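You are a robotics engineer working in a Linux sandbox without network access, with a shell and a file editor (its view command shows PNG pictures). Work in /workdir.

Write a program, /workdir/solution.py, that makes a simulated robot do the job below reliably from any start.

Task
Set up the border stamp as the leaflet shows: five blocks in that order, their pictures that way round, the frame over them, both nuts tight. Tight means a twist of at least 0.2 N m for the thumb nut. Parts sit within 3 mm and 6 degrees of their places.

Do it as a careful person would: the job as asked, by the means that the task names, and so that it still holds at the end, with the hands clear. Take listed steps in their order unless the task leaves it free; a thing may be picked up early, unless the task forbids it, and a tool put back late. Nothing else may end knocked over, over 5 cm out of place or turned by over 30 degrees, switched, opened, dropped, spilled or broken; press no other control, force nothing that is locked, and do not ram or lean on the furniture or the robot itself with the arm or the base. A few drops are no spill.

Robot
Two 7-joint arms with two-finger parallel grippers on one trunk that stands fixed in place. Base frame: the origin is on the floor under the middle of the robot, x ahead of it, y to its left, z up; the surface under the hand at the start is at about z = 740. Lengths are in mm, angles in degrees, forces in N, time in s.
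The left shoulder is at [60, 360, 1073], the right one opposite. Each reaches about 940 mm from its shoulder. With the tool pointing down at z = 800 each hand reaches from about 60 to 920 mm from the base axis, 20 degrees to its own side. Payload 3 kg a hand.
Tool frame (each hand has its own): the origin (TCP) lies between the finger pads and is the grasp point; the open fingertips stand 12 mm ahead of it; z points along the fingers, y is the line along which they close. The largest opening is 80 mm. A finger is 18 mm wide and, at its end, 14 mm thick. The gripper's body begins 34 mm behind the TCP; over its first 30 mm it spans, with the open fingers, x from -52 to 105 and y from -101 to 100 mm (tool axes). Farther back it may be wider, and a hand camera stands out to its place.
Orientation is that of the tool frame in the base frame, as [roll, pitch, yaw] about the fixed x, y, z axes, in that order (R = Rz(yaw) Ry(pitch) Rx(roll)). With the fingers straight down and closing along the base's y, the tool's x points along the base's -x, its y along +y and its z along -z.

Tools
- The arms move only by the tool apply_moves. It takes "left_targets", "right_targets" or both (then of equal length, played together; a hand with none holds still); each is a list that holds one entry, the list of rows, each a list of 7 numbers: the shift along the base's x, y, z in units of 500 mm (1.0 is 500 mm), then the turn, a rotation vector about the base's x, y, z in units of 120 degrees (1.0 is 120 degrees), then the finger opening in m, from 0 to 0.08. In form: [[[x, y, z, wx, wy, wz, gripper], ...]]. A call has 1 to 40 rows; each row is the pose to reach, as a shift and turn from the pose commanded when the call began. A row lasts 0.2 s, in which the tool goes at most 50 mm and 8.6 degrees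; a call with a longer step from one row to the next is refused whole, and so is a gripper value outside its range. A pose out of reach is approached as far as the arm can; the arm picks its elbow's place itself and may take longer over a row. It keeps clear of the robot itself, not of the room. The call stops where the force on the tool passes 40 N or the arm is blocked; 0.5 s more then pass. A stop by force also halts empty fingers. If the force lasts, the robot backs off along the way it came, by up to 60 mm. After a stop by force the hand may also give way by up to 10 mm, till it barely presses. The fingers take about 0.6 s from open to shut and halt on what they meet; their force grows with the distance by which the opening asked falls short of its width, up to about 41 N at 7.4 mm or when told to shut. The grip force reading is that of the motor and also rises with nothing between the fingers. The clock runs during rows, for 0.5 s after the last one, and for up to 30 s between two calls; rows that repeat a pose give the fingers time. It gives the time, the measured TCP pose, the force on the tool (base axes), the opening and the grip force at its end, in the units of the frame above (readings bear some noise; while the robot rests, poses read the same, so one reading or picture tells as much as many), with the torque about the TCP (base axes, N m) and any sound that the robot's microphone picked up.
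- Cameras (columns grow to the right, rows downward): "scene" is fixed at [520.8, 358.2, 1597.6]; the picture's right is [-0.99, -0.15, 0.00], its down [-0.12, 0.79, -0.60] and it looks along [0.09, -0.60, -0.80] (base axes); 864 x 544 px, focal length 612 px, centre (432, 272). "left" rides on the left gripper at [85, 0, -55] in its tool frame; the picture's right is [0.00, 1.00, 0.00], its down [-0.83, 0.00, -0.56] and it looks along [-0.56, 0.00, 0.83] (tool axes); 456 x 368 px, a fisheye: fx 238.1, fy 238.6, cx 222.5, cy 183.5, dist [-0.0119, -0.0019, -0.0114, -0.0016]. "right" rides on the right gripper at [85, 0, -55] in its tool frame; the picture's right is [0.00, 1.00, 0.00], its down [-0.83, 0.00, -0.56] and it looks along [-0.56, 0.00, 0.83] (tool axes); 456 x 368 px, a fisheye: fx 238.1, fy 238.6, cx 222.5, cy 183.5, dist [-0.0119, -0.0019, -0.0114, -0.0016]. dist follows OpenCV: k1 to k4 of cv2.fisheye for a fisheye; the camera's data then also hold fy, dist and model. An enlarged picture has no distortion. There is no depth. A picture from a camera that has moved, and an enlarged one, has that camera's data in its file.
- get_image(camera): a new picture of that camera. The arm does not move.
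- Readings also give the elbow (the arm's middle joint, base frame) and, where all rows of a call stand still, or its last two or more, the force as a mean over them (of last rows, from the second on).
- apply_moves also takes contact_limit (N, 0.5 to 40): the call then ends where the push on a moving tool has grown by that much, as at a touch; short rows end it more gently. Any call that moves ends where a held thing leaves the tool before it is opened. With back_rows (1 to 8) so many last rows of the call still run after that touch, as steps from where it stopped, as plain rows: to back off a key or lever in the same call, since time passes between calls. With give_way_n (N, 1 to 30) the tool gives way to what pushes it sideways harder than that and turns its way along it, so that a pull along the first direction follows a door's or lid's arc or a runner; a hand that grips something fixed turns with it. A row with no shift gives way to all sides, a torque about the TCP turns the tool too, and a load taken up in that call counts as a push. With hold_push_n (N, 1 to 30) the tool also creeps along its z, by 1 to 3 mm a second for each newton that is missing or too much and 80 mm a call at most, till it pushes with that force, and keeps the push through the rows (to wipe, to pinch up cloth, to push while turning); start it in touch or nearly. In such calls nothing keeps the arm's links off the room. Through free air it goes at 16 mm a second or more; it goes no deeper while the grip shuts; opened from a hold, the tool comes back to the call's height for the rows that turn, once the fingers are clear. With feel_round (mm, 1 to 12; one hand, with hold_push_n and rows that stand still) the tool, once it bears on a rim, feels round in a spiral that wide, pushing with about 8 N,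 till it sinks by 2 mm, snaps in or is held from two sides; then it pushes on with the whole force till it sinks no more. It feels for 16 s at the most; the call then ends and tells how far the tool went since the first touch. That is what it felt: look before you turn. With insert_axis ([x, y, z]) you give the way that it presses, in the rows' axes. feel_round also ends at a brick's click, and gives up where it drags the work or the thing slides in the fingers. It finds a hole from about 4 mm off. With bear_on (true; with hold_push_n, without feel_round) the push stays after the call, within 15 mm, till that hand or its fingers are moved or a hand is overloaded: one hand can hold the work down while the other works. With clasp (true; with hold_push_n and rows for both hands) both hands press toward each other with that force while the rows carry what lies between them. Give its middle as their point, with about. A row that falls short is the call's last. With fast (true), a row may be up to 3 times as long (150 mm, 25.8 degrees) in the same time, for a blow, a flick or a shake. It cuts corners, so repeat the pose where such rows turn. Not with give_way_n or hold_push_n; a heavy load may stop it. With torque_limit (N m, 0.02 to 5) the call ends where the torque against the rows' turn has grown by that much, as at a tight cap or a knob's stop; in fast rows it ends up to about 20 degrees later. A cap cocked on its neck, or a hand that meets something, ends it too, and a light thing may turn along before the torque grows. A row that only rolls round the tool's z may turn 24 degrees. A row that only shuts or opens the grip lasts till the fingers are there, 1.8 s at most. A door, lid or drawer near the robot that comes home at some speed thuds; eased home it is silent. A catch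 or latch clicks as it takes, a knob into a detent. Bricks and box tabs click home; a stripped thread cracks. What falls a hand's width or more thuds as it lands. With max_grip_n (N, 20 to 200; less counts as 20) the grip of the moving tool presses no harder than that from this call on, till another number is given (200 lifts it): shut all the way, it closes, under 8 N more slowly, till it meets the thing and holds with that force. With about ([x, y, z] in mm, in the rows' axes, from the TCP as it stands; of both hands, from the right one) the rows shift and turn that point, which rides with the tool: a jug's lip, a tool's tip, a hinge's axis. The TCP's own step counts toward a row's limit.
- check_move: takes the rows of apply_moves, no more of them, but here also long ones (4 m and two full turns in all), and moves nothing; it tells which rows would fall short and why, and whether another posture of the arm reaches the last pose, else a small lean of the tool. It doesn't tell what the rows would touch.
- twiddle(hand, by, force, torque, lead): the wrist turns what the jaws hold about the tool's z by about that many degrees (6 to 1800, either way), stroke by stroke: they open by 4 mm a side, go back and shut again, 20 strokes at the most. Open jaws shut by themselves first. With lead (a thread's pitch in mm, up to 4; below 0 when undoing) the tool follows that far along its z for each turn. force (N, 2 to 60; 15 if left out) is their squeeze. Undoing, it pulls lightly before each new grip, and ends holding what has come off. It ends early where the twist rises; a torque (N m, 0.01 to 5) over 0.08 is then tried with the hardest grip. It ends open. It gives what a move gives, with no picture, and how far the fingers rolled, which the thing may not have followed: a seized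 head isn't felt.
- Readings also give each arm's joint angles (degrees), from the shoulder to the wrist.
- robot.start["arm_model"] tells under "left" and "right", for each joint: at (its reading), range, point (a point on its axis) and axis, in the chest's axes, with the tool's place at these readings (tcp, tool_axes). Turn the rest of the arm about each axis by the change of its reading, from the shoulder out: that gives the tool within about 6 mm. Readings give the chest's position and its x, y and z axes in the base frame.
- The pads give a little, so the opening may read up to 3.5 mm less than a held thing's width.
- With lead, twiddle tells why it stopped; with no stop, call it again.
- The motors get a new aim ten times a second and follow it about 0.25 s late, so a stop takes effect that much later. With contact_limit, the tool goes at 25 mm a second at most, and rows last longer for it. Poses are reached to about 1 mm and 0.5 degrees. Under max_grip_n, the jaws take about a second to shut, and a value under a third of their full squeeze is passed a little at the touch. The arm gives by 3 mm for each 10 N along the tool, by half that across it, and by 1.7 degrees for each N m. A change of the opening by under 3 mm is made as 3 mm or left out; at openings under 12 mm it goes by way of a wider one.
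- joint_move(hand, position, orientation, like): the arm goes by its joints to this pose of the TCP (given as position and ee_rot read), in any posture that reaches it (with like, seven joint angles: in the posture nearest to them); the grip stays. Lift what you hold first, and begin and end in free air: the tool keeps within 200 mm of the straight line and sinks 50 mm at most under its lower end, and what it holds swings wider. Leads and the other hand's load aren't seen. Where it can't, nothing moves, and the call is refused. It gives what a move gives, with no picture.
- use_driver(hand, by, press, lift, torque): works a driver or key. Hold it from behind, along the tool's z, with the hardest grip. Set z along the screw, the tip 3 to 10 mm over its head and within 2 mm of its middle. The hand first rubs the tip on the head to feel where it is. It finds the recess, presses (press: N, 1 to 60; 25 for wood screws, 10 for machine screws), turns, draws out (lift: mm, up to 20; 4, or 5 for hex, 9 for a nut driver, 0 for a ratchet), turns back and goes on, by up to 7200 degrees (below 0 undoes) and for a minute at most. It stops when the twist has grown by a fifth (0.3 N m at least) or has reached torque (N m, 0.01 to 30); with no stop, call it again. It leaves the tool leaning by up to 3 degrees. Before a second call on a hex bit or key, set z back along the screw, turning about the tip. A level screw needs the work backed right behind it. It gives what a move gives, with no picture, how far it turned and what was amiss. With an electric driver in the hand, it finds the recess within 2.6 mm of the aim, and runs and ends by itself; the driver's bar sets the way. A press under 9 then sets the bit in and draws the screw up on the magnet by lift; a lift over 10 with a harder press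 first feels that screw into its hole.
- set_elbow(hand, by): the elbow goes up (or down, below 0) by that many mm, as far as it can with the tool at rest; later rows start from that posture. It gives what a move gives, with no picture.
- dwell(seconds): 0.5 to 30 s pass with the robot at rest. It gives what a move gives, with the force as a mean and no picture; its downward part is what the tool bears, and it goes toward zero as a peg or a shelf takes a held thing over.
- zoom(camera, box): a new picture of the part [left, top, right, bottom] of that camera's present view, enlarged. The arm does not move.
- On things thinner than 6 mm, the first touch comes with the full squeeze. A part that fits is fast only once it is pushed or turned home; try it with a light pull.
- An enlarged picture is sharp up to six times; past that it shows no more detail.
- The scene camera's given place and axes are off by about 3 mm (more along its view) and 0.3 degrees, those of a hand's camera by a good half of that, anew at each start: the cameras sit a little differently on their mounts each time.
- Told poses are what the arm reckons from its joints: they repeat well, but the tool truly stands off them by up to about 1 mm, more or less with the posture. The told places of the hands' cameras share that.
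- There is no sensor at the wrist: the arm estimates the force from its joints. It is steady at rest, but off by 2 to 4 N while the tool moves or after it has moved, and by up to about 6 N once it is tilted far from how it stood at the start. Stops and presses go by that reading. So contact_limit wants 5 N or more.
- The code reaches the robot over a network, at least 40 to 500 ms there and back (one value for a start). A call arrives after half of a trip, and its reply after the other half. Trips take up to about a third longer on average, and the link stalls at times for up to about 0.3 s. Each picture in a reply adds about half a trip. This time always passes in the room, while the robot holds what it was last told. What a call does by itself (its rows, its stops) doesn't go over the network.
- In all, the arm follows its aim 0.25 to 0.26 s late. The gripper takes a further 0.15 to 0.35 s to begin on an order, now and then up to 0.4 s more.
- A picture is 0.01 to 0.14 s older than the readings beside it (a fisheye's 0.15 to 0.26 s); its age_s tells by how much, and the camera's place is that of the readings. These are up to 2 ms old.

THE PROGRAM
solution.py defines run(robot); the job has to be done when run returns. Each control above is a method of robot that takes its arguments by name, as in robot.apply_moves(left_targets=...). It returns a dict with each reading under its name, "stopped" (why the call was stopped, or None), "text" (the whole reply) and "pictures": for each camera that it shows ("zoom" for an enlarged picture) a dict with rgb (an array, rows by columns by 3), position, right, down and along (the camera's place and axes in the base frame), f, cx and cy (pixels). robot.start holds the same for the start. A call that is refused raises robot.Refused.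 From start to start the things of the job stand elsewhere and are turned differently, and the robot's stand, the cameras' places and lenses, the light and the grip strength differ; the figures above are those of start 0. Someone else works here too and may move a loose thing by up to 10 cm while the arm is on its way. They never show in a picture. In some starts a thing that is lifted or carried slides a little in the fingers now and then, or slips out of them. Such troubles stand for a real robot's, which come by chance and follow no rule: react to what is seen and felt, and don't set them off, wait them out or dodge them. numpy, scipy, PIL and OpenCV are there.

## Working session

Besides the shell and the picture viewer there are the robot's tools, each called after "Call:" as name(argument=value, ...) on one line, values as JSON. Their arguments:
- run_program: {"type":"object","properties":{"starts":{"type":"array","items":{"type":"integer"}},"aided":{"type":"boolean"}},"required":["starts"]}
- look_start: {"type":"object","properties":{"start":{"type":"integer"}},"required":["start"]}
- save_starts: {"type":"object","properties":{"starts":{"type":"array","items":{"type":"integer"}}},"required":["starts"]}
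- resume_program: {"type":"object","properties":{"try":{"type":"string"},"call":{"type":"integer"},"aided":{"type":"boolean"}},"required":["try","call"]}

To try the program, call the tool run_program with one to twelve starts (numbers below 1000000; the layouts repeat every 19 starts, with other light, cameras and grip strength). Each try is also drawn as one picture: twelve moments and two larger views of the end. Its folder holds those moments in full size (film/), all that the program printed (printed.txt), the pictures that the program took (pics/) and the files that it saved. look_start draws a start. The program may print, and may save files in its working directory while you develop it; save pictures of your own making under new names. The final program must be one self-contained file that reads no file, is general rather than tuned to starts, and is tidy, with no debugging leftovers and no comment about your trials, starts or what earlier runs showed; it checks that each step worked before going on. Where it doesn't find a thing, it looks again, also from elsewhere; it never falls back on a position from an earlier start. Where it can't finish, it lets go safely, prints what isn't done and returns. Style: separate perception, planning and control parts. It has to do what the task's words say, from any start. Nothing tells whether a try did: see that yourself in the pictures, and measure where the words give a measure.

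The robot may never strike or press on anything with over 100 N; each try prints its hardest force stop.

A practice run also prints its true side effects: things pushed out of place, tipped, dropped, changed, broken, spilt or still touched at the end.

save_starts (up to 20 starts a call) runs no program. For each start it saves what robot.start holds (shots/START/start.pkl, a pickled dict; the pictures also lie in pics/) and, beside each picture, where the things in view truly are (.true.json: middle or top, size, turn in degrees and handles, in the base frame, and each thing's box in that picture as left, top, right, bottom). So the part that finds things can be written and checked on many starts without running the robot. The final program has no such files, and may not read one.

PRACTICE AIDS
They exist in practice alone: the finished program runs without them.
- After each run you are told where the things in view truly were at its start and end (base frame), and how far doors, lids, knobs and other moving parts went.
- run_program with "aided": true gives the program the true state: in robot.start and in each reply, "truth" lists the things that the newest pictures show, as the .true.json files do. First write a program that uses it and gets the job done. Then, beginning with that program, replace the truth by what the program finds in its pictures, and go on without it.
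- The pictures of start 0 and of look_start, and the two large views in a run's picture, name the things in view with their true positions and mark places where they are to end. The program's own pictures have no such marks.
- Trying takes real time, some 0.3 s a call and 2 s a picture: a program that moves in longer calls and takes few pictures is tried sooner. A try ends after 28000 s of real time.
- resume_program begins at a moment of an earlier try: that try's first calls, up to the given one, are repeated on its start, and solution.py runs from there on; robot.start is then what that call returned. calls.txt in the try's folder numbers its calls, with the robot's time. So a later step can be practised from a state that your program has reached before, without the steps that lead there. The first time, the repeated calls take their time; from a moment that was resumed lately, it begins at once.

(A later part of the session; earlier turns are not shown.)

```bash
cd /workdir && cat src/p0_head.py src/p1_geometry.py src/p2_parts.py
```

```text
"""Sets up the border stamp as its leaflet shows."""

import heapq
import itertools
from dataclasses import dataclass, replace
from functools import cache, cached_property

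import cv2
import numpy as np
from scipy import ndimage
from scipy.spatial.transform import Rotation


# ======================================================================================
# Geometry: poses are 4 x 4 matrices, lengths are in mm and angles in degrees
# ======================================================================================

X, Y, Z = np.eye(3)
CORNERS = np.array(list(itertools.product((-1.0, 1.0), repeat=3)))


def pose_of(axes=None, place=None):
    pose = np.eye(4)
    if axes is not None:
        pose[:3, :3] = axes
    if place is not None:
        pose[:3, 3] = place
    return pose


def shift(x=0.0, y=0.0, z=0.0):
    return pose_of(place=(x, y, z))


def turn(axis, angle):
    return pose_of(cv2.Rodrigues(np.radians(angle) * np.asarray(axis, float))[0])


def invert(pose):
    return pose_of(pose[:3, :3].T, -pose[:3, :3].T @ pose[:3, 3])


def carry(pose, points):
    """Points given in the frame `pose`, expressed in the frame that it is given in."""
    return np.asarray(points, float) @ pose[:3, :3].T + pose[:3, 3]


def unit(vectors):
    return vectors / np.maximum(np.linalg.norm(vectors, axis=-1, keepdims=True), 1e-12)


def wrap(angle):
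    return (angle + 180.0) % 360.0 - 180.0


def rotation_vector(axes):
    return Rotation.from_matrix(axes[:3, :3]).as_rotvec(degrees=True)


def angle_between(a, b):
    return float(np.degrees(np.arccos(np.clip(unit(a) @ unit(b), -1.0, 1.0))))


def heading(vector):
    return float(np.degrees(np.arctan2(vector[1], vector[0])))


def swing(a, b):
    """The shortest turn that takes direction a to direction b."""
    return turn(unit(np.cross(a, b)), angle_between(a, b))


def turned_in_place(pose, rotation):
    return pose_of(rotation[:3, :3] @ pose[:3, :3], pose[:3, 3])


def turned_about(pose, rotation, point):
    """The pose turned about a point of its own frame."""
    return turned_in_place(pose @ shift(*point), rotation) @ shift(*-point)


def tilt_of(pose):
    return angle_between(pose[:3, 2], Z)


def pose_gap(a, b):
    """Distance and angle between two poses."""
    return (float(np.linalg.norm(a[:3, 3] - b[:3, 3])),
            float(np.linalg.norm(rotation_vector(a[:3, :3] @ b[:3, :3].T))))


def level_distance(a, b):
    return float(np.linalg.norm(a[:2, 3] - b[:2, 3]))


class Boxes:
    """A set of oriented boxes."""

    def __init__(self, poses=(), halves=()):
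        self.poses = np.reshape(np.asarray(poses, float), (-1, 4, 4))
        self.halves = np.reshape(np.asarray(halves, float), (-1, 3))

    @classmethod
    def spanning(cls, *spans):
        """Boxes along the axes, each given as (x from, x to, y from, y to, z from, z to)."""
        spans = np.reshape(np.asarray(spans, float), (-1, 3, 2))
        return cls([shift(*middle) for middle in spans.mean(2)], np.ptp(spans, axis=2) / 2)

    def __add__(self, other):
        return Boxes(np.concatenate([self.poses, other.poses]),
                     np.concatenate([self.halves, other.halves]))

    def at(self, pose):
        return Boxes(pose @ self.poses, self.halves)

    def swept_back(self, length):
        """Boxes along the axes, drawn out by this length against z."""
        return Boxes(shift(z=-length / 2) @ self.poses, self.halves + length / 2 * Z)

    def near(self, point, radius):
        local = np.einsum("nij,ni->nj", self.poses[:, :3, :3], point - self.poses[:, :3, 3])
        keep = np.linalg.norm(np.maximum(np.abs(local) - self.halves, 0), axis=1) < radius
        return Boxes(self.poses[keep], self.halves[keep])

    def lowest(self):
        return float((self.poses[:, 2, 3] - (np.abs(self.poses[:, 2, :3]) * self.halves).sum(1)).min())

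    def corners(self):
        local = CORNERS[None] * self.halves[:, None]
        return np.einsum("nij,nkj->nki", self.poses[:, :3, :3], local) + self.poses[:, None, :3, 3]

    def clearance(self, other):
        """The least gap to the other boxes along their separating axes; negative in overlap."""
        if not len(self.poses) or not len(other.poses):
            return np.inf
        apart = other.poses[None, :, :3, 3] - self.poses[:, None, :3, 3]
        mine = self.poses[:, None, :3, :3].swapaxes(-1, -2)
        theirs = other.poses[None, :, :3, :3].swapaxes(-1, -2)
        mine, theirs = np.broadcast_arrays(mine, theirs)
        crossed = np.cross(mine[:, :, :, None], theirs[:, :, None]).reshape(*apart.shape[:2], 9, 3)
        axes = np.concatenate([mine, theirs, unit(crossed + 1e-9)], axis=2)
        reach = (np.abs(axes @ mine.swapaxes(-1, -2)) * self.halves[:, None, None]).sum(-1)
        reach += (np.abs(axes @ theirs.swapaxes(-1, -2)) * other.halves[None, :, None]).sum(-1)
        return float((np.abs((axes * apart[:, :, None]).sum(-1)) - reach).max(-1).min())

    def distance(self, points):
        """How far each point lies outside the nearest box."""
        if not len(self.poses):
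            return np.full(len(points), np.inf)
        local = (points[None] - self.poses[:, None, :3, 3]) @ self.poses[:, :3, :3]
        return np.linalg.norm(np.maximum(np.abs(local) - self.halves[:, None], 0), axis=2).min(0)

    def hide(self, eye, points, spare=0.5):
        """Which points lie behind a box as seen from the eye, by more than `spare`."""
        if not len(self.poses):
            return np.zeros(len(points), bool)
        length = np.linalg.norm(points - eye, axis=1)
        origin = (eye - self.poses[:, None, :3, 3]) @ self.poses[:, :3, :3]
        rays = unit(points - eye)[None] @ self.poses[:, :3, :3] + 1e-12
        low, high = ((side * self.halves[:, None] - origin) / rays for side in (-1, 1))
        enter, leave = np.minimum(low, high).max(2), np.maximum(low, high).min(2)
        return ((enter < leave) & (enter > 0) & (enter < length - spare)).any(0)


# ======================================================================================
# The kit's dimensions
# ======================================================================================

TABLE_Z = 740.0
MAT_SIZE = (660.0, 240.0, 7.0)

# Block: origin under its foot, z toward the picture, y toward the picture's head.
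BLOCK_FOOT = Boxes.spanning((-11, 11, -14, 14, 0, 8))
BLOCK = BLOCK_FOOT + Boxes.spanning((-9.95, 9.95, -9.95, 9.95, 4, 37.8))
BLOCK_TOP, BLOCK_RELIEF, BLOCK_WIDTH, BLOCK_ROUNDING = 37.8, 1.4, 20.0, 1.1
BLOCK_MIDDLE = 19.0 * Z

# Holder: origin in the middle of its top, x along it to the robot's right.
HOLDER_Z = TABLE_Z + 52.8
POCKET_XS, POCKET_SIZE, POCKET_DEPTH = 26.0 * np.arange(-2, 3), (22.8, 28.8), 7.8
STUD_XS, STUD_RADIUS, STUD_TIP_RADIUS, STUD_HEIGHT = (-100.0, 100.0), 3.0, 2.1, 16.2
STUD_PITCH, STUD_PLAIN_END = 1.0, 5.0
HOLDER = Boxes.spanning(
    (-114, 114, -22, 22, -46, 0), (-125, -74, -33, 33, -46, -6), (74, 125, -33, 33, -46, -6),
    *[(x - 3, x + 3, -3, 3, 0, STUD_HEIGHT) for x in STUD_XS])
HOLDER_CORE = Boxes.spanning((-108, 108, -16, 16, -22, -14))
FRAME_RESTS = Boxes.spanning((-84, -76, -97, -67, -46, -36), (76, 84, -97, -67, -46, -36))

# Frame: origin in the middle of its underside, x along it.
FRAME_SIZE, FRAME_WINDOW, FRAME_HOLE_RADIUS = (228.0, 44.0, 5.0), (125.5, 20.8), 3.2
FRAME = Boxes.spanning((-114, 114, -22, 22, 0, 5))
FRAME_SEAT_Z = 0.2
FRAME_LEVELS = (22.0, 7.0, 57.0)  # of its top over the table: on its rests, on the table and on the holder

# Nut: a fluted wheel on a brass boss; origin in the middle of the boss's end, x toward a flute.
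NUT_RADIUS, NUT_HEIGHT, NUT_RING, NUT_FLUTES, NUT_FLUTE_DEPTH = 13.41, 14.0, (3.17, 4.53), 12, 0.7
BOSS_RADIUS, BOSS_HEIGHT = 7.5, 4.0
NUT_WHEEL = Boxes([shift(z=9) @ turn(Z, angle) for angle in range(0, 180, 30)], [(12.9, 3.45, 5)] * 6)
NUT = NUT_WHEEL + Boxes([shift(z=2) @ turn(Z, angle) for angle in (0, 45)], [(5.3, 5.3, 2)] * 2)

# Leaflet: origin in the middle of its lower edge, x to the right, y up the sheet.
LEAFLET_SIZE, LEAFLET_LEAN = (420.0, 297.0), 63.0
LEAFLET_TOP_VIEW = (126.0, 67.0)  # the middle of the panel "from above"
LEAFLET = Boxes.spanning((-210, 210, 0, 297, -60, 0))
```

```bash
cd /workdir && cat src/p4_scene.py src/p5_arm.py
```

```text
# ======================================================================================
# Perception: what is known of each thing
# ======================================================================================

HALF_TURNS = [np.eye(4), turn(Z, 180)]


class Part:
    """A loose thing. `pose` is how it is thought to lie; `seat` is its place in the holder's frame.

    Over its seat, it meets the first guiding edge at the height `entry` and is lined up at `standoff`.
    """

    reversible = True   # whether it may be seated either way round
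    level_within = 5.0  # a smaller slope of its x axis is taken to be an error of sight

    def __init__(self, name, seat=None):
        self.name, self.seat = name, seat
        self.pose = self.hint = None  # the hint is where to look for it first
        self.sure = False             # whether it has been seen closely since it last moved
        self.oriented = self.reversible
        self.seated = False
        self.threaded = False         # whether it is screwed on, so that it must not be lifted

    @property
    def place(self):
        return carry(self.pose, self.middle)

    def boxes(self):
        return self.shape.at(self.pose)

    def seats(self, holder):
        return [holder @ self.seat @ symmetry for symmetry in self.symmetries]

    def turned_like(self, pose, other):
        """Of the poses in which it looks just as in `pose`, the one nearest to the other."""
        symmetries = self.symmetries if self.oriented else HALF_TURNS
        return min((pose @ symmetry for symmetry in symmetries), key=lambda alike: pose_gap(alike, other)[1])

    def settled(self, pose):
        """The pose that it falls into when it is let go on the table."""
        ups = [attitude[2, :3] for attitude in self.attitudes]
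        up = max(ups, key=lambda up: up @ pose[2, :3])
        turned = turned_about(pose, swing(pose[:3, :3] @ up, Z), self.middle)
        return shift(z=TABLE_Z - self.shape.at(turned).lowest()) @ turned

    def expect(self, pose):
        self.pose, self.hint, self.sure = pose, carry(pose, self.middle), False

    def note(self, pose, views):
        """Takes in a pose that was fitted to these views."""
        if tilt_of(pose) < 5.0 and abs(angle_between(pose[:3, 0], Z) - 90) < self.level_within:
            pose = turned_about(pose, swing(pose[:3, 2], Z), self.middle)
        self.expect(shift(z=max(TABLE_Z - self.shape.at(pose).lowest(), 0.0)) @ pose)
        self.sure = True

    def wants_another_look(self, views):
        return not views[-1].covers(self.boxes().corners()).all()

    def in_hand_field(self, pose, tool):
        """The middle and the width of a picture that shows how it lies in the fingers."""
        return carry(pose, self.middle), 0.85 * self.field

    def is_ready_to_seat(self):
        return self.oriented

    def is_in_seat(self, holder):
        seat = self.shape.at(self.turned_like(holder @ self.seat, self.pose))
        return self.oriented and np.linalg.norm(seat.corners() - self.boxes().corners(), axis=2).max() < 4.5


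class Block(Part):
    shape, middle, width, field = BLOCK, BLOCK_MIDDLE, BLOCK_WIDTH, 100.0
    entry, standoff = POCKET_DEPTH, POCKET_DEPTH + 12
    attitudes = [np.eye(4), turn(Y, 92), turn(Y, -92), turn(X, 98), turn(X, -98)]

    def __init__(self, colour, motif=None, pocket=None):
        self.reversible = motif is None or lopsidedness(motif) < 0.035
        super().__init__(f"{colour} block",
                         None if pocket is None else shift(POCKET_XS[pocket], 0, -POCKET_DEPTH))
        self.colour, self.motif, self.pocket = colour, motif, pocket
        self.symmetries = HALF_TURNS if self.reversible else HALF_TURNS[:1]

    def spot(self, views):
        return [found for view in views for found in spot_blocks(view, self.colour, TABLE_Z + 24)]

    def locate(self, views, near):
        return locate_block(views, self.colour, near)

    def refine(self, views, pose, spread):
        whole, matt = (fit_outline(views, block_outline(self.colour, glare), pose, (3, 2, 1, 0.5, 0.5),
                                   spread, 2 * spread) for glare in (0, 30))
        return matt if matt.support > whole.support + 0.12 else whole

    def fit_held(self, view, tool, expected):
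        across = max(np.r_[expected[:3, :3].T, -expected[:3, :3].T], key=lambda axis: axis @ tool[:3, 1])
        squared = turned_about(expected, swing(across, tool[:3, 1]), self.middle)
        return fit_in_fingers(view, block_outline(self.colour, glare=35), tool, squared, range(-30, 31, 6), 0.3)

    def note(self, pose, views):
        if not self.reversible:
            score = max((way_round(view, pose, self.motif) for view in views), key=abs)
            if abs(score) > 0.35 * lopsidedness(self.motif):
                pose, self.oriented = pose @ turn(Z, 0 if score > 0 else 180), True
        super().note(pose, views)

    def is_ready_to_seat(self):
        return self.oriented and tilt_of(self.pose) < 1

    def wants_another_look(self, views):
        stands_plainly = tilt_of(self.pose) < 1 and self.pose[2, 3] < TABLE_Z + 20
        return (super().wants_another_look(views) or (not self.oriented and tilt_of(self.pose) < 45)
                or (len(views) < 2 and not stands_plainly))


class Nut(Part):
    shape, middle, width, field = NUT, NUT_HEIGHT / 2 * Z, 25.6, 80.0
    entry, standoff = STUD_PLAIN_END, STUD_PLAIN_END + 25
    symmetries = [turn(Z, angle) for angle in np.arange(NUT_FLUTES) * 360 / NUT_FLUTES]
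    attitudes = [np.eye(4), *(turn(Y, 90) @ symmetry for symmetry in symmetries), turn(X, 180)]

    def __init__(self):
        super().__init__("nut", shift(z=STUD_HEIGHT - STUD_PLAIN_END))
        self.run_down = self.tight = False

    def turned_like(self, pose, other):
        return pose_of((swing(other[:3, 2], pose[:3, 2]) @ other)[:3, :3], pose[:3, 3])

    def spot(self, views):
        return [found for view in views for found in spot_nuts(view, TABLE_Z + 18)]

    def locate(self, views, near):
        return locate_nut(views, near)

    def refine(self, views, pose, spread):
        return refine_nut(views, pose, spread, min(2 * spread, 3.0))

    def fit_held(self, view, tool, expected):
        fit = refine_nut([view], expected, 3.0, 3.0)
        afresh = locate_nut([view], carry(expected, self.middle)) if fit.support < 0.85 else None
        return fit if afresh is None or afresh.support < fit.support + 0.04 else afresh

    def wants_another_look(self, views):
        return super().wants_another_look(views) or len(views) < 2

    def gap_to_frame(self):
        return self.pose[2, 3] - HOLDER_Z - FRAME_SEAT_Z - FRAME_SIZE[2]

    def is_in_seat(self, holder):
        offset = carry(invert(holder @ self.seat), self.pose[:3, 3])
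        return np.hypot(*offset[:2]) < 8.0 and -10.0 < offset[2] < 2.5 and tilt_of(self.pose) < 12


class Frame(Part):
    shape, middle, width, field = FRAME, FRAME_SIZE[2] / 2 * Z, FRAME_SIZE[1], 300.0
    entry = BLOCK_TOP + BLOCK_RELIEF - POCKET_DEPTH
    standoff = entry + 12
    attitudes = [np.eye(4)]
    symmetries = HALF_TURNS
    level_within = 1.0

    def __init__(self):
        super().__init__("frame", shift(z=FRAME_SEAT_Z))

    def spot(self, views):
        poses = (spot_frame(views, TABLE_Z + height) for height in FRAME_LEVELS)
        return [(1.0, pose[:3, 3]) for pose in itertools.islice((p for p in poses if p is not None), 1)]

    def locate(self, views, near):
        return locate_frame(views)

    def refine(self, views, pose, spread):
        return fit_outline(views, frame_outline, pose, (3, 2, 1, 0.5, 0.5), spread, 2 * spread)

    def fit_held(self, view, tool, expected):
        return fit_in_fingers(view, frame_outline, tool, expected, range(-15, 16, 3), 10.0)

    def wants_another_look(self, views):
        return views[-1].covers(self.boxes().corners()).mean() < 0.5

    def in_hand_field(self, pose, tool):
        lengthwise = abs(pose[:3, 0] @ tool[:3, 0]) > 0.7
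        return (pose[:3, 3] + 55 * tool[:3, 0], 130.0) if lengthwise else (pose[:3, 3], 260.0)


class Scene:
    """The holder, the leaflet and the parts, and the room that they leave."""

    GROUND_GIVE = 2.0  # the ground is modelled this much too low, as fingertips may come close to it

    def __init__(self):
        self.holder = self.leaflet = self.frame = None
        self.holder_sure = False
        self.parts, self.nuts = [], []

    def list_parts(self, row):
        """Sets up the parts in the order of their use, and the spare blocks after them."""
        self.frame, self.nuts = Frame(), [Nut() for _ in STUD_XS]
        self.parts = [Block(colour, motif, pocket) for pocket, (colour, motif) in enumerate(row)]
        self.parts += [self.frame, *self.nuts] + [Block(colour) for colour in COLOURS if colour not in dict(row)]

    def share_out_studs(self):
        """Gives each nut the stud on its own side."""
        nuts = sorted(self.nuts, key=lambda nut: carry(invert(self.holder), nut.place)[0])
        for nut, x, side in zip(nuts, STUD_XS, ("left", "right")):
            nut.name, nut.seat[0, 3] = f"{side} nut", x

    def twins_of(self, part):
        return [nut for nut in self.nuts if nut is not part] if part in self.nuts else []

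    def blocks_in_row(self):
        return [part for part in self.parts if isinstance(part, Block) and part.seat is not None]

    def empty_pockets(self):
        taken = [block.pocket for block in self.blocks_in_row() if block.seated]
        return [pocket for pocket in range(len(POCKET_XS)) if pocket not in taken]

    def part_over_seat_of(self, part):
        """Another part that lies where this one has to go down, and is not due before it; or None."""
        way_in = part.shape.at(shift(z=10) @ self.holder @ part.seat)
        due_before = self.parts[:self.parts.index(part)]
        return next((other for other in self.parts
                     if other is not part and other.pose is not None and not other.threaded
                     and not (other.seated and other in due_before) and other.boxes().clearance(way_in) < -1), None)

    def note_holder(self, pose):
        """Takes in the holder's pose. The parts in it go with it, and after a long way all parts are in doubt."""
        pose = shift(*pose[:2, 3], HOLDER_Z) @ turn(Z, heading(pose[:3, 0]))
        for part in self.parts:
            sure = part.sure and max(pose_gap(pose, self.holder)) < 4.0
            if part.pose is not None and (part.seated or part.threaded):
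                seat = part.turned_like(pose @ part.seat, part.pose)
                part.expect(shift(z=part.pose[2, 3] - seat[2, 3]) @ seat)
            part.sure = sure
        self.holder = pose

    def has_room_for(self, part, pose):
        """Whether a part could truly lie so: neither in the table, nor in the holder, nor in its twin."""
        boxes, place = part.shape.at(pose), carry(pose, part.middle)
        return (-4 < boxes.lowest() - TABLE_Z < 100 and boxes.clearance(HOLDER_CORE.at(self.holder)) > 0
                and not any((other.sure or other.seated) and np.linalg.norm(other.place - place) < 15
                            for other in self.twins_of(part)))

    def doubt_around(self, place):
        """Takes in that something may have been shifted near a place."""
        for part in self.parts:
            if part.pose is not None and np.linalg.norm((part.place - place)[:2]) < 130:
                part.sure = False

    def note_fall(self, part):
        """Takes in that a part has fallen from where it was, and may have hit others."""
        self.doubt_around(part.place)
        part.hint, part.pose = np.r_[part.place[:2], TABLE_Z + 20], None

    def fixtures(self):
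        """The table, the board with the holder, the leaflet and the bounds of the work place."""
        boxes = Boxes.spanning((250, 1500, -1200, 1200, TABLE_Z - 100, TABLE_Z - self.GROUND_GIVE))
        if self.holder is None:
            return boxes + Boxes.spanning((800, 1500, -1200, 1200, TABLE_Z, TABLE_Z + 200))
        length, width, top = MAT_SIZE[0] / 2 + 3, MAT_SIZE[1] / 2 + 3, TABLE_Z + MAT_SIZE[2] - HOLDER_Z
        board = HOLDER + FRAME_RESTS + Boxes.spanning(
            (-length, length, -width, width, top - 20, top - self.GROUND_GIVE), (594, 700, -600, 600, -100, 700))
        leaflet = (LEAFLET.at(self.leaflet) if self.leaflet is not None else
                   Boxes.spanning((-500, 500, 0, 297, -60, 0)).at(self.holder @ shift(0, 120, -53) @ turn(X, 63)))
        return boxes + board.at(self.holder) + leaflet

    def _part_boxes(self, without, seated=()):
        boxes = Boxes()
        for part in self.parts:
            if part in seated:
                boxes += part.shape.at(self.holder @ part.seat)
            elif part.pose is not None and part not in without:
                boxes += part.boxes()
        return boxes

    def obstacles(self, without=(), seated=()):
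        """Everything but the parts `without`, with the parts `seated` taken to be in their seats."""
        return self.fixtures() + self._part_boxes(without, seated)

    def screens(self, without):
        """What may hide a part, or the holder if `without` names none, from a camera."""
        return self._part_boxes(without) + (HOLDER.at(self.holder) if any(without) else Boxes())


# ======================================================================================
# Planning: the arms
# ======================================================================================

DOWN = pose_of(np.diag([-1.0, 1.0, -1.0]))  # fingers down, camera on the robot's side
FINGERTIP = 12.0                            # ahead of the TCP
PAD_MIDDLE = 3.0 * Z
CAMERA_MOUNT = np.array([85.0, 0.0, -55.0])
GRIPPER_BODY = Boxes.spanning(
    (-22, 22, -101, 101, -60, -34), (-29, 29, -103, 103, -112, -60), (-52, -29, -17, 17, -82, -45),
    (79, 110, -17, 17, -82, -48), (29, 85, -8, 8, -97, -68), (-45, 45, -100, 90, -150, -108),
    (-45, 45, -45, 45, -260, -150))


def finger_boxes(opening):
    """Both fingers in the tool frame: the pad and two steps of the slanting shank."""
    spans = []
    for side in (-1, 1):
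        for half, inner, outer, low, high in ((9, 0, 14, -6, FINGERTIP), (10, 7, 20, -15, -6),
                                              (11, 10, 26, -34, -15)):
            spans.append((-half, half, side * (opening / 2 + inner), side * (opening / 2 + outer),
                          low, high))
    return Boxes.spanning(*spans)


class ArmModel:
    """Kinematics of one arm, to tell which poses it reaches with its elbow up."""

    STRETCH = 714.0  # shoulder to wrist, a little short of straight
    JOINT_MARGIN = np.array([5, 5, 5, 5, 90, 40, 10.0])  # keeps the wrist from flipping, too
    LINK_RADIUS = 62.0

    def __init__(self, start, side):
        model = start["arm_model"][side]
        chest = pose_of(np.transpose(start["chest axes"]), start["chest position"])
        self.zero = np.array(model["at"], float)
        self.limits = np.array(model["range"], float)
        self.points = carry(chest, model["point"])
        self.axes = unit(np.array(model["axis"]) @ chest[:3, :3].T)
        self.tool = chest @ pose_of(np.transpose(model["tool_axes"]), model["tcp"])
        self.shoulder = self.points[0]
        wrist = carry(invert(self.tool), self.points[5])
        self.wrist_behind, self.wrist_beside = -wrist[2], np.hypot(*wrist[:2])

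    def forward(self, joints):
        """The tool's pose, and a point and the axis of each joint."""
        chain, points, axes = np.eye(4), np.empty((7, 3)), np.empty((7, 3))
        for k, angle in enumerate(joints - self.zero):
            points[k], axes[k] = carry(chain, self.points[k]), chain[:3, :3] @ self.axes[k]
            step = turn(self.axes[k], angle)
            step[:3, 3] = self.points[k] - step[:3, :3] @ self.points[k]
            chain = chain @ step
        return chain @ self.tool, points, axes

    def _first_guess(self, target):
        joints = np.array([0.0, 20.0, 0.0, 100.0, 0.0, 60.0, 0.0])
        joints[0] = heading(target[:3, 3] - self.shoulder) * np.sign(self.axes[0, 2])
        tool, _, axes = self.forward(joints)
        aligned = swing(tool[:3, 2], target[:3, 2]) @ tool
        joints[6] = rotation_vector(target[:3, :3] @ aligned[:3, :3].T) @ target[:3, 2]
        joints[6] *= np.sign(axes[6] @ tool[:3, 2])
        return joints

    def within_stretch(self, target):
        """Whether the wrist, which sits behind and beside the tool's axis, is near enough."""
        behind = carry(target, (0, 0, -self.wrist_behind)) - self.shoulder
        along = behind @ target[:3, 2]
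        across = np.sqrt(behind @ behind - along ** 2) - self.wrist_beside
        return np.hypot(along, across) < self.STRETCH + 4

    def solve(self, target):
        """Joint angles for a pose, or None where it is not comfortably within reach."""
        if not self.within_stretch(target):
            return None
        joints = self._first_guess(target)
        for _ in range(25):
            tool, points, axes = self.forward(joints)
            error = np.r_[(target[:3, 3] - tool[:3, 3]) / 300,
                          np.radians(rotation_vector(target[:3, :3] @ tool[:3, :3].T)),
                          -0.05 * np.radians(joints[2])]
            if np.abs(error[:6]).max() < 2e-3:
                break
            slopes = np.vstack([np.cross(axes, tool[:3, 3] - points).T / 300, axes.T,
                                0.05 * np.eye(7)[2]])
            step = np.linalg.solve(slopes.T @ slopes + 1e-3 * np.eye(7), slopes.T @ error)
            joints = joints + np.degrees(step) / max(1.0, np.abs(step).max() / 0.5)
            joints[3] = max(joints[3], 30.0)
        else:
            return None
        middle = self.limits.mean(1)
        joints = middle + wrap(joints - middle)
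        spare = np.ptp(self.limits, axis=1) / 2 - np.abs(joints - middle)
        if (spare < self.JOINT_MARGIN).any() or np.linalg.norm(points[4] - self.shoulder) > self.STRETCH:
            return None
        return joints

    def forearm_clearance(self, joints, obstacles):
        points = self.forward(joints)[1]
        return obstacles.distance(np.linspace(points[3], points[4], 6)).min() - self.LINK_RADIUS


def stance_of(pose):
    """A tool pose as place, lean (a level rotation vector) and yaw, which blend well."""
    lean = swing(-Z, pose[:3, 2])
    return np.r_[pose[:3, 3], rotation_vector(lean)[:2], heading(-lean[:3, :3].T @ pose[:3, 0])]


def pose_from(stance):
    lean = np.r_[stance[3:5], 0.0]
    return shift(*stance[:3]) @ turn(unit(lean), np.linalg.norm(lean)) @ turn(Z, stance[5]) @ DOWN


def straight_rows(first, last, step):
    """Poses on the straight way between two that lie close together, one for each row."""
    spin = rotation_vector(last[:3, :3] @ first[:3, :3].T)
    way, angle = last[:3, 3] - first[:3, 3], np.linalg.norm(spin)
    count = int(np.ceil(max(np.linalg.norm(way) / step, angle / 6.0, 1.0)))
    return [shift(*way * part) @ turned_in_place(first, turn(unit(spin), angle * part))
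            for part in np.arange(1, count + 1) / count]


def rows_between(stances, step=45.0):
    """Poses through the stances, close enough for one row each, with a pause at each corner."""
    poses = []
    for a, b in zip(stances, stances[1:]):
        change = b - a
        turning = np.linalg.norm(change[3:5]) + abs(change[5])
        if np.linalg.norm(change[:3]) + turning < 0.01:
            continue
        count = int(np.ceil(max(np.linalg.norm(change[:3]) / step, turning / 8.0)))
        poses += poses[-1:] + [pose_from(a + change * k / count) for k in range(1, count + 1)]
    return poses or [pose_from(stances[-1])]


def plan_route(arm, pose, joints, target, shape, keep_outs):
    """Rows that take the tool, of this shape, to the target in free air; None if there are none.

    `keep_outs` holds pairs of boxes and the gap to keep from them, which may narrow near the ends.
    """
    goal_joints = arm.solve(target)
    if goal_joints is None:
        return None
    first, last = stance_of(pose), stance_of(target)
    change = (goal_joints - joints) * np.sign(arm.axes[:, 2])
    expected = change[0] + change[2] + change[6]
    last[5] = first[5] + expected + wrap(last[5] - first[5] - expected)

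    def keeps_clear(rows, boxes, gap):
        at_first, at_last = (shape.at(end).clearance(boxes) - 0.5 for end in (pose, target))
        return all(shape.at(row).clearance(boxes) >= min(gap, at_first + 0.25 * level_distance(row, pose),
                                                         at_last + 0.25 * level_distance(row, target))
                   for row in rows)

    def drawn_back(stance, height, pull):
        moved = stance.copy()
        moved[2] = max(stance[2], height)
        moved[:2] -= pull * unit(stance[:2] - arm.shoulder[:2])
        return moved

    ways = [[first, last]]
    for pull, rise in itertools.product((0, 90, 180), (140, 200)):
        height = TABLE_Z + rise
        ways.append([first, drawn_back(first, height, 0), drawn_back(first, height, pull),
                     drawn_back(last, height, pull), drawn_back(last, height, 0), last])
    for way in ways:
        rows = rows_between(way)
        if (all(pose_gap(row, pose)[0] < 60 or arm.within_stretch(row) for row in rows)
                and all(keeps_clear(rows_between(way, step=15.0), *keep_out) for keep_out in keep_outs)):
            return rows
    return None
```

```bash
cd /workdir && cat src/p6_plan.py
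```

```text
# ======================================================================================
# Planning: where to look from
# ======================================================================================

# Loose things may lie anywhere up to this height, known or not.
CLUTTER = Boxes.spanning((250, 1500, -1200, 1200, TABLE_Z - 100, TABLE_Z + 47))


def plan_view(arm, pose, point, distance, obstacles, elevation=60.0, earlier=(), yaws=range(-180, 180, 15)):
    """A tool pose near the present one whose camera sees a point, from another side than `earlier`."""
    shape = GRIPPER_BODY + finger_boxes(80)
    present = stance_of(pose)
    options = []
    for yaw, (pitch, slant), stretch in itertools.product(
            yaws, ((0, 20), (0, 30), (0, 42), (12, 22), (-15, 18), (-15, 35), (-30, 25)),
            (1.0, 1.3, 1.7)):
        axes = (turn(Z, yaw) @ turn(Y, pitch) @ DOWN)[:3, :3]
        ray = axes @ (-np.sin(np.radians(slant)), 0.0, np.cos(np.radians(slant)))
        eye = point - stretch * distance * ray
        tool = pose_of(axes, eye - axes @ CAMERA_MOUNT)
        cost = (abs(wrap(yaw - present[5])) / 90 + abs(90 - slant + pitch - elevation) / 10 + abs(pitch) / 30
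                + 5 * (stretch - 1) + sum(max(0.0, 40 - angle_between(eye - point, other - point))
                                          for other in earlier) / 6)
        if arm.within_stretch(tool):
            cost += 8 * obstacles.near(point, 200).hide(eye, point + CORNERS * (12, 12, 5), 12).mean()
            options.append((cost, tool))
    for _, tool in sorted(options, key=lambda option: option[0]):
        if shape.at(tool).clearance(obstacles + CLUTTER) > 18 and arm.solve(tool) is not None:
            return tool
    return None


# ======================================================================================
# Planning: grasps and the steps that bring a part to its seat
# ======================================================================================

APPROACH = 50.0  # the straight way along the fingers to a grasp and back
LIFT = 55.0


@dataclass(eq=False)
class Grasp:
    tool: np.ndarray     # the tool's pose in the part's frame
    width: float
    cost: float
    seats: bool = False  # whether the part can be put into its seat when held so
    skew: float = 0.0    # the hand comes turned by this much, and the part follows as the fingers shut

    def on(self, pose):
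        """The tool's pose for taking a part that lies so."""
        tool = pose @ self.tool
        return turned_about(tool, turn(Z, self.skew), PAD_MIDDLE) if self.skew else tool

    def openings(self):
        return [self.width + 0.5 * abs(self.skew) + play for play in (15, 7)]


@dataclass
class Step:
    """One pick and place; the part goes to `rest` on the table, or into its seat if that is None."""
    part: Part
    side: str
    grasp: Grasp
    opening: float
    rest: np.ndarray | None = None


def block_grasps(holds, pitches):
    """Grasps round each (frame, width, cost); the fingers shut along that frame's y, at its origin."""
    for (hold, width, cost), pitch, back in itertools.product(holds, pitches, (0, 4, 7)):
        tool = hold @ turn(Y, pitch) @ DOWN @ shift(*-PAD_MIDDLE - back * Z)
        by_body = width == BLOCK_WIDTH
        if GRIPPER_BODY.at(tool).clearance(BLOCK) > 4 and (not by_body or (
                carry(tool, PAD_MIDDLE)[2] < 33.5 and finger_boxes(width).at(tool).clearance(BLOCK_FOOT) > 1.5)):
            yield pitch, Grasp(tool, width, cost + back / 8)


@cache
def grasps_of(kind):
    """The plain ways to hold a part."""
    grasps = []
    if kind is Block:
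        for spin in range(0, 360, 90):
            holds = [(shift(z=height) @ turn(Z, spin), BLOCK_WIDTH, (height - 24) / 8) for height in (24, 29)]
            grasps += [replace(grasp, cost=grasp.cost + abs(pitch) / 40, seats=spin % 180 == 0 and abs(pitch) <= 20)
                       for pitch, grasp in block_grasps(holds, range(-130, 131, 10))]
    elif kind is Nut:
        for symmetry, pitch, back in itertools.product(Nut.symmetries, range(-100, 101, 10), (8, 10.5, 12, 5)):
            tool = shift(z=9) @ symmetry @ turn(Y, pitch) @ DOWN @ shift(z=-back)
            grasps.append(Grasp(tool, Nut.width, abs(pitch) / 25 + abs(back - 8) / 5, abs(pitch) <= 20))
    else:
        for symmetry, along, pitch, roll, back in itertools.product(
                Frame.symmetries, (0, -15, 15, -30, 30), (0, -8, 8), (0, -6, 6), (0.7, 2.0)):
            tool = shift(along) @ symmetry @ turn(Y, pitch) @ turn(X, roll) @ DOWN @ shift(z=-FINGERTIP - back)
            cost = abs(along) / 10 + abs(pitch) / 4 + abs(roll) / 2 + back
            grasps.append(Grasp(tool, Frame.width, cost, pitch == roll == 0))
    return grasps


@cache
def awkward_grasps_of(kind):
    """Ways to get a part out of a tight or far spot, or off its back."""
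    if kind is Block:  # low on its body, by its foot or its ends, and askew
        length = BLOCK_TOP + BLOCK_RELIEF
        holds = [(shift(z=length / 2) @ turn(X, side), length, 2.0) for side in (-90, 90)]
        for spin in range(0, 360, 90):
            holds += [(shift(z=height) @ turn(Z, spin), BLOCK_WIDTH, 0.0) for height in (20, 26)]
            holds.append((shift(z=4) @ turn(Z, spin), 22.0 if spin % 180 else 28.0, 1.0))
        return [replace(grasp, cost=grasp.cost + abs(skew) / 10, skew=skew)
                for _, grasp in block_grasps(holds, range(-180, 180, 10)) for skew in range(-24, 25, 12)]
    if kind is Nut:  # from the side of its boss, and by its faces
        holds = [(shift(z=6.5) @ symmetry, Nut.width, range(120, 241, 5)) for symmetry in Nut.symmetries]
        holds += [(shift(*Nut.middle) @ turn(X, side), NUT_HEIGHT, range(0, 360, 10)) for side in (-90, 90)]
        return [Grasp(hold @ turn(Y, pitch) @ DOWN @ shift(z=-back), width, back / 5)
                for hold, width, pitches in holds for pitch in pitches for back in (7, 10)]
    end = (FRAME_SIZE[0] - FRAME_WINDOW[0]) / 2  # the frame: by one end, with a finger in its window
    holds = [symmetry @ shift(*Frame.middle + (FRAME_SIZE[0] - end) / 2 * X) @ turn(Z, side)
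             for symmetry in Frame.symmetries for side in (-90, 90)]
    return [Grasp(hold @ turn(Y, pitch) @ DOWN @ shift(z=depth - FINGERTIP), end, abs(pitch) / 3 - depth / 4)
            for hold in holds for pitch in (0, -6, 6) for depth in (5.0, 1.8, 0.5)]


@cache
def approach_shapes(opening):
    """The room that the fingers and the gripper's body take up on their way to a grasp."""
    return finger_boxes(opening).swept_back(APPROACH), GRIPPER_BODY.swept_back(APPROACH)


def lean_of(tool):
    return angle_between(tool[:3, 2], -Z)


def standing_on_table(part, attitude, spot):
    pose = attitude @ shift(*-part.middle)
    return shift(spot[0], spot[1], TABLE_Z - part.shape.at(pose).lowest()) @ pose


class Planner:
    """Chooses the next step for a part: into its seat if it can, else by way of the table."""

    FINGER_GAP, BODY_GAP = 2.4, 6.0
    STEEPEST = 60.0  # the tool leans no more than this

    def __init__(self, scene, arms):
        self.scene, self.arms = scene, arms
        self.barred = []  # tool poses at which something went wrong

    def spare_room(self, tool, opening, obstacles):
        """How much more room than it needs the gripper has at a pose and on its way there."""
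        fingers, body = approach_shapes(opening)
        spare = fingers.at(tool).clearance(obstacles.near(tool[:3, 3], 120)) - self.FINGER_GAP
        return spare if spare < 0 else min(spare, body.at(tool).clearance(obstacles) - self.BODY_GAP)

    def reaches(self, side, tool, obstacles):
        arm = self.arms[side]
        if any(distance < 10 and angle < 7 for distance, angle in (pose_gap(tool, bad) for bad in self.barred)):
            return False
        for pose in (tool, tool @ shift(z=-APPROACH), shift(z=LIFT) @ tool):
            joints = arm.solve(pose)
            if joints is None or arm.forearm_clearance(joints, obstacles) < 0:
                return False
        return True

    def can_work_at(self, side, tool, opening, obstacles):
        return (self.arms[side].within_stretch(tool) and self.spare_room(tool, opening, obstacles) >= 0
                and self.reaches(side, tool, obstacles))

    def picks(self, side, part, pose, obstacles, grasps, margin=0.0):
        """The grasps that take the part where it lies, the best first, as (grasp, opening)."""
        queue = []
        for number, grasp in enumerate(grasps):
            _, closing, pointing = pose[2, :3] @ grasp.tool[:3, :3]
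            lean = np.degrees(np.arccos(np.clip(-pointing, -1.0, 1.0)))
            if lean < self.STEEPEST and abs(closing) < 0.5 and self.arms[side].within_stretch(grasp.on(pose)):
                queue.append((grasp.cost + lean / 30, number, None))
        heapq.heapify(queue)
        while queue:
            cost, number, opening = heapq.heappop(queue)
            grasp = grasps[number]
            tool = grasp.on(pose)
            if opening is None:
                around = obstacles + part.shape.at(pose) if grasp.skew else obstacles
                for narrow, opening in enumerate(grasp.openings()):
                    spare = self.spare_room(tool, opening, around)
                    if spare >= margin:
                        heapq.heappush(queue, (cost + narrow + max(0.0, 3 - spare) / 3, number, opening))
                        break
            elif self.reaches(side, tool, obstacles):
                yield grasp, opening

    def seat_for(self, side, part, held, obstacles):
        """The seat for a part that lies so in the hand, with the camera on the holder's right."""
        holder = self.scene.holder
        seat = max(part.seats(holder), key=lambda seat: (seat @ invert(held))[:3, 0] @ holder[:3, 0])
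        tool = seat @ invert(held)
        fits = tool[:3, 0] @ holder[:3, 0] > 0.8 and self.can_work_at(side, tool, part.width + 12, obstacles)
        return seat if fits else None

    def straight_to_seat(self, part, pose, obstacles):
        grasps = [grasp for grasp in grasps_of(type(part)) if grasp.seats]
        for side in self.arms:
            for grasp, opening in self.picks(side, part, pose, obstacles, grasps):
                if self.seat_for(side, part, invert(grasp.tool), self.scene.fixtures()) is not None:
                    return Step(part, side, grasp, opening)
        return None

    def free_spots(self, part, near):
        """Places on the table in front of the mat with room for the part, the nearest first."""
        spots = [carry(self.scene.holder, (x, y, TABLE_Z - HOLDER_Z + 10))
                 for x in range(-300, 301, 50) for y in (-185, -235, -285)]
        others = Boxes()
        for other in self.scene.parts:
            if other is not part and other.pose is not None:
                others += other.boxes()
        gaps = others.distance(np.array(spots))
        spots = [spot for spot, gap in zip(spots, gaps) if gap > 55 and spot[0] > 390]
        return sorted(spots, key=lambda spot: np.linalg.norm(spot - near))[:7:2] or spots

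    def rest_for(self, side, part, held, opening, attitude, pose, obstacles, suits=lambda rest: True):
        """Where the hand can let go of a part so that it settles in this attitude; None if nowhere."""
        closing = invert(held)[:3, 1]
        most = 25 if attitude[2, 2] > 0.9 else 15  # from this lean it still rocks back
        for lean in sorted(range(-most, most + 1, 5), key=abs):
            leaning = attitude @ turn(closing, lean)
            tool = standing_on_table(part, leaning, (0, 0)) @ invert(held)
            if (lean_of(tool) < self.STEEPEST and abs(tool[2, 1]) < 0.5
                    and finger_boxes(opening).at(tool).lowest() > TABLE_Z + 0.4
                    and GRIPPER_BODY.at(tool).lowest() > TABLE_Z + self.BODY_GAP):
                break
        else:
            return None
        present = heading((pose @ invert(held))[:3, 1]) - heading(tool[:3, 1])
        for spot, change in itertools.product(self.free_spots(part, carry(pose, part.middle)),
                                              sorted(range(-180, 180, 20), key=abs)):
            spin = turn(Z, present + change)
            rest = standing_on_table(part, spin @ leaning, spot)
            if (part.shape.at(shift(z=25) @ rest).clearance(obstacles) > 12
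                    and part.shape.at(shift(z=3) @ rest).clearance(obstacles) > 4.5
                    and self.can_work_at(side, rest @ invert(held), opening, obstacles)
                    and suits(standing_on_table(part, spin @ attitude, spot))):
                return rest
        return None

    def by_way_of_table(self, part, pose, obstacles, grasps, attitudes, suits=lambda rest: True):
        for side in self.arms:
            for grasp, opening in self.picks(side, part, pose, obstacles, grasps):
                for attitude in attitudes:
                    rest = self.rest_for(side, part, invert(grasp.tool), opening, attitude, pose, obstacles, suits)
                    if rest is not None:
                        return Step(part, side, grasp, opening, rest)
        return None

    def step_aside(self, part):
        """A step that lays the part on the table, from where its way on is as short as can be."""
        obstacles, plain = self.scene.obstacles(without=[part]), grasps_of(type(part))
        turns = (-12, 12) if part.oriented else (-12, 12, 168, 192)
        upright = [attitude for attitude in part.attitudes if attitude[2, 2] > 0.9]
        lying = [attitude for attitude in part.attitudes if abs(attitude[2, 2]) < 0.9]

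        def can_be_seated(rest):
            return all(self.straight_to_seat(part, shift(off) @ turned_in_place(rest, turn(Z, angle)), obstacles)
                       for angle in turns for off in (-5, 5))

        def can_be_stood_up(rest):
            return self.by_way_of_table(part, rest, obstacles, plain, upright) is not None

        steps = (self.by_way_of_table(part, part.pose, obstacles, grasps, attitudes, suits)
                 for grasps in (plain, awkward_grasps_of(type(part)))
                 for attitudes, suits in ((upright, can_be_seated), (lying, can_be_stood_up)))
        return next(filter(None, steps), None)

    def step_into_the_open(self, part):
        """A step that lays the part down anyhow where there is more room to get at it."""
        return self.by_way_of_table(part, part.pose, self.scene.obstacles(without=[part]),
                                    grasps_of(type(part)) + awkward_grasps_of(type(part)), part.attitudes[::-1])

    def next_step(self, part):
        """The step that takes a part nearer to its seat, or another out of its way; None if there is none."""
        intruder = self.scene.part_over_seat_of(part)
        if intruder is not None:
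            return self.step_aside(intruder)
        obstacles = self.scene.obstacles(without=[part])
        step = self.straight_to_seat(part, part.pose, obstacles) if part.is_ready_to_seat() else None
        return step or self.step_aside(part) or self.clearing_step(part) or self.step_into_the_open(part)

    def can_take(self, part, obstacles, margin=0.0):
        return any(next(self.picks(side, part, part.pose, obstacles, grasps_of(type(part)), margin), None)
                   for side in self.arms)

    def would_be_shut_in(self, part, earlier):
        """Whether the parts that are seated before it would keep the hand from this one."""
        obstacles = self.scene.obstacles(without=[part], seated=earlier)
        if isinstance(part, Frame):
            return self.straight_to_seat(part, part.pose, obstacles) is None
        return not self.can_take(part, obstacles, margin=1.5)

    def clearing_step(self, part):
        """A step that lays aside a loose part of the job that keeps the hand from this one, or None."""
        loose = [other for other in self.scene.parts
                 if other is not part and other.seat is not None and not (other.seated or other.threaded)
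                 and other.pose is not None
                 and np.linalg.norm(other.place - part.place) < 200
                 and self.can_take(other, self.scene.obstacles(without=[other]))]
        loose.sort(key=lambda other: np.linalg.norm(other.place - part.place))
        for count in range(1, len(loose) + 1):
            if self.can_take(part, self.scene.obstacles(without=[part] + loose[:count])):
                return self.step_aside(loose[count - 1])
        return None

    def rest_as_held(self, side, part, held, opening, planned):
        """A pose on the table for the part in the hand, like the planned one if there is any."""
        obstacles = self.scene.obstacles(without=[part])
        attitudes = part.attitudes
        if planned is not None:
            tool = planned @ invert(held)
            if (finger_boxes(opening).at(tool).lowest() > TABLE_Z - 1.0
                    and self.spare_room(tool, opening, obstacles) > -1.5 and self.reaches(side, tool, obstacles)):
                return planned
            attitudes = sorted(attitudes, key=lambda attitude: -attitude[2, :3] @ planned[2, :3])
        rests = (self.rest_for(side, part, held, opening, attitude, part.pose, obstacles) for attitude in attitudes)
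        return next((rest for rest in rests if rest is not None), None)
```

```bash
cd /workdir && cat src/p7_control.py
```

```text
# ======================================================================================
# Control: one hand and its camera
# ======================================================================================

class Mishap(Exception):
    """Something went wrong that another attempt may put right."""


class Hand:
    """Moves one arm, works its gripper and takes its pictures."""

    def __init__(self, robot, side):
        self.robot, self.side = robot, side
        self.arm = ArmModel(robot.start, side)
        self.opening = 80.0
        self._note(robot.start)
        picture = robot.start["pictures"][side]
        self.camera = Camera(picture)
        self._first_view, self._first_pose = View(picture, self.camera), self.pose

    def _note(self, reply):
        def reading(name):
            return np.array(reply[f"{self.side}_{name}"], float)

        axes = Rotation.from_euler("xyz", reading("ee_rot"), degrees=True).as_matrix()
        self.pose = pose_of(axes, reading("position"))
        self.joints, self.width = reading("joint angles"), float(reading("width"))
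        self.stopped = reply.get("stopped") or ""

    def shape(self):
        return GRIPPER_BODY + finger_boxes(self.width)

    def follow(self, poses, **options):
        """Runs through the poses, one a row; tells whether nothing stopped it."""
        for k in range(0, len(poses), 20):
            rows = [[*((pose[:3, 3] - self.pose[:3, 3]) / 500).tolist(),
                     *(rotation_vector(pose[:3, :3] @ self.pose[:3, :3].T) / 120).tolist(),
                     self.opening / 1000] for pose in poses[k:k + 20]]
            self._note(self.robot.apply_moves(**{f"{self.side}_targets": [rows]}, **options))
            if self.stopped or pose_gap(self.pose, poses[k:k + 20][-1])[0] > 15:
                return False
        return True

    def glide(self, target, step=20.0, rest=2, **options):
        """Goes straight to a pose close by."""
        return self.follow(straight_rows(self.pose, target, step) + [target] * rest, **options)

    def settle(self, target):
        """Takes out what is left of the way to a pose in free air."""
        for _ in range(3):
            distance, angle = pose_gap(self.pose, target)
            if distance < 0.2 and angle < 0.15:
                break
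            self.glide(target)

    def ease_to(self, target, step=4.0, push=8.0):
        """Goes straight to a pose or until it touches something; returns how far short it ends."""
        self.glide(target, step, rest=0, contact_limit=push)
        return pose_gap(self.pose, target)[0]

    def feel_for_hole(self, radius):
        self.follow([self.pose] * 3, hold_push_n=9, feel_round=radius, insert_axis=[0, 0, -1])

    def change_posture(self, target):
        """Goes by the joints to the posture that the arm's model has for a pose."""
        angles = Rotation.from_matrix(target[:3, :3]).as_euler("xyz", degrees=True)
        self._note(self.robot.joint_move(hand=self.side, position=target[:3, 3].tolist(),
                                         orientation=angles.tolist(), like=self.arm.solve(target).tolist()))

    def set_opening(self, opening):
        self.opening = float(opening)
        self.follow([self.pose] * 3)

    def screw_down(self, angle):
        """Runs the nut between the fingers down its thread; tells whether it stopped short of this angle."""
        self._note(self.robot.twiddle(hand=self.side, by=min(angle, 1080.0), force=15, lead=STUD_PITCH))
        self.opening = self.width
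        return bool(self.stopped)

    def meets_torque(self, torque, angle):
        """Turns what the fingers hold by up to this angle, clockwise from above; tells if it takes this torque."""
        self.follow([self.pose @ turn(Z, part * angle) for part in np.linspace(0.05, 1, 20)], torque_limit=torque)
        return "torque grew" in self.stopped

    def look(self, load=Boxes()):
        reply = self.robot.get_image(camera=self.side)
        return View(reply["pictures"][self.side], self.camera, self.shape().at(self.pose) + load)

    def zoom(self, point, field, others=Boxes()):
        """An enlarged picture of a field this wide round a point."""
        lens = self._first_view
        point = carry(self._first_pose @ invert(self.pose), point)
        half = float(np.clip(field / 2 / lens.pixel_size(point), 30, lens.size.min() / 2 - 1))
        middle = np.clip(lens.project(point), half, lens.size - half)
        box = [int(edge) for edge in np.r_[middle - half, middle + half]]
        reply = self.robot.zoom(camera=self.side, box=box)
        return View(reply["pictures"]["zoom"], self.camera, self.shape().at(self.pose), others)


# ======================================================================================
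# Control: moving through the scene, one hand at a time
# ======================================================================================

class Mover:
    """Works the hand in use. `load` is the part in it and `held` that part's pose in the tool frame."""

    PARKED = {"right": shift(380, -420, 1050) @ DOWN, "left": shift(380, 450, 1060) @ DOWN}

    def __init__(self, robot, scene):
        self.scene = scene
        self.hands = {side: Hand(robot, side) for side in self.PARKED}
        self.hand = self.hands["left"]
        self.load = self.held = self.grip_width = None

    def use(self, side):
        if side != self.hand.side:
            self.park()
            self.hand = self.hands[side]
        return self.hand

    def park(self):
        self.travel(self.PARKED[self.hand.side])

    def travel(self, target):
        """Goes to a pose through free air."""
        hand = self.hand
        if max(pose_gap(hand.pose, target)) < 1.0:
            return
        shape = GRIPPER_BODY + finger_boxes(max(hand.width, hand.opening))
        if self.load is not None:
            shape += self.load.shape.at(self.held)
        keep_outs = [(self.scene.obstacles(without=[self.load]), 18.0), (CLUTTER, 4.0)]
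        rows = plan_route(hand.arm, hand.pose, hand.joints, target, shape, keep_outs)
        if rows is None:
            raise Mishap("there is no free way for the hand")
        hand.follow(rows + [target] * 2)
        self.check_load()
        if hand.stopped:
            raise Mishap(f"the hand was stopped on its way: {hand.stopped}")
        if max(pose_gap(hand.pose, target)) > 4.0:
            self._recover_posture(target)

    def _recover_posture(self, target):
        hand = self.hand
        high = pose_of(target[:3, :3], self.PARKED[hand.side][:3, 3] + 100 * X)
        if hand.pose[2, 3] < TABLE_Z + 200:
            hand.glide(shift(z=TABLE_Z + 200 - hand.pose[2, 3]) @ hand.pose)
        if hand.arm.solve(high) is not None:
            hand.change_posture(high)
        raise Mishap("the arm fell short of its aim")

    def check_load(self):
        """Notes where the load was last, and raises a Mishap if it has left the fingers."""
        part, hand = self.load, self.hand
        if part is not None:
            part.pose = hand.pose @ self.held
            if abs(hand.width - self.grip_width) > 6 or "left the tool" in hand.stopped:
                self.load = None
                self.scene.note_fall(part)
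                hand.set_opening(self.grip_width + 12)  # the fingers may have shut on something else
                raise Mishap(f"the {part.name} has slipped out of the fingers")

    def reach_for(self, tool):
        """Goes along the fingers to a grasp; backs off and raises a Mishap if something is in the way."""
        hand, before = self.hand, tool @ shift(z=-25)
        if hand.ease_to(before, step=10) < 3.0:
            hand.settle(before)
            if hand.ease_to(tool) < 2.5:
                return
        hand.glide(tool @ shift(z=-APPROACH))
        raise Mishap("the fingers met something on their way to a grasp")

    def grip(self, part, width):
        """Shuts the fingers on a part; lets go and raises a Mishap if they don't come to this width."""
        opening = self.hand.opening
        self.hand.set_opening(0)
        part.sure = False
        if abs(self.hand.width - width) > 3.5:
            self.let_go(opening)
            raise Mishap(f"the fingers did not get a proper hold of the {part.name}")

    def pick_up(self, part, pose, width):
        """Grips the part, which comes to this pose as the fingers shut, and lifts it."""
        hand = self.hand
        held = invert(hand.pose) @ pose
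        self.grip(part, width)
        self.load, self.held, self.grip_width, part.seated = part, held, hand.width, False
        hand.glide(shift(z=LIFT) @ hand.pose, step=12)
        self.check_load()

    def let_go(self, opening):
        self.load = None
        self.hand.set_opening(opening)
        self.hand.glide(self.hand.pose @ shift(z=-APPROACH), step=12)

    def lower_to(self, tool, start, step=2.0):
        """Takes the load straight down to a tool pose until it bears; returns how much too high it stays."""
        hand, above = self.hand, shift(z=start) @ tool
        if hand.ease_to(above, step=5) < 3.0:
            hand.settle(above)
            self.check_load()
            hand.ease_to(shift(z=-3) @ tool, step, push=7)
        self.check_load()
        return hand.pose[2, 3] - tool[2, 3]

    def rise(self):
        """Goes straight up, out of reach of whatever lies about."""
        hand = self.hand
        height = TABLE_Z + 130 - hand.pose[2, 3]
        if height > 0:
            hand.glide(shift(z=height) @ hand.pose, step=12)
```

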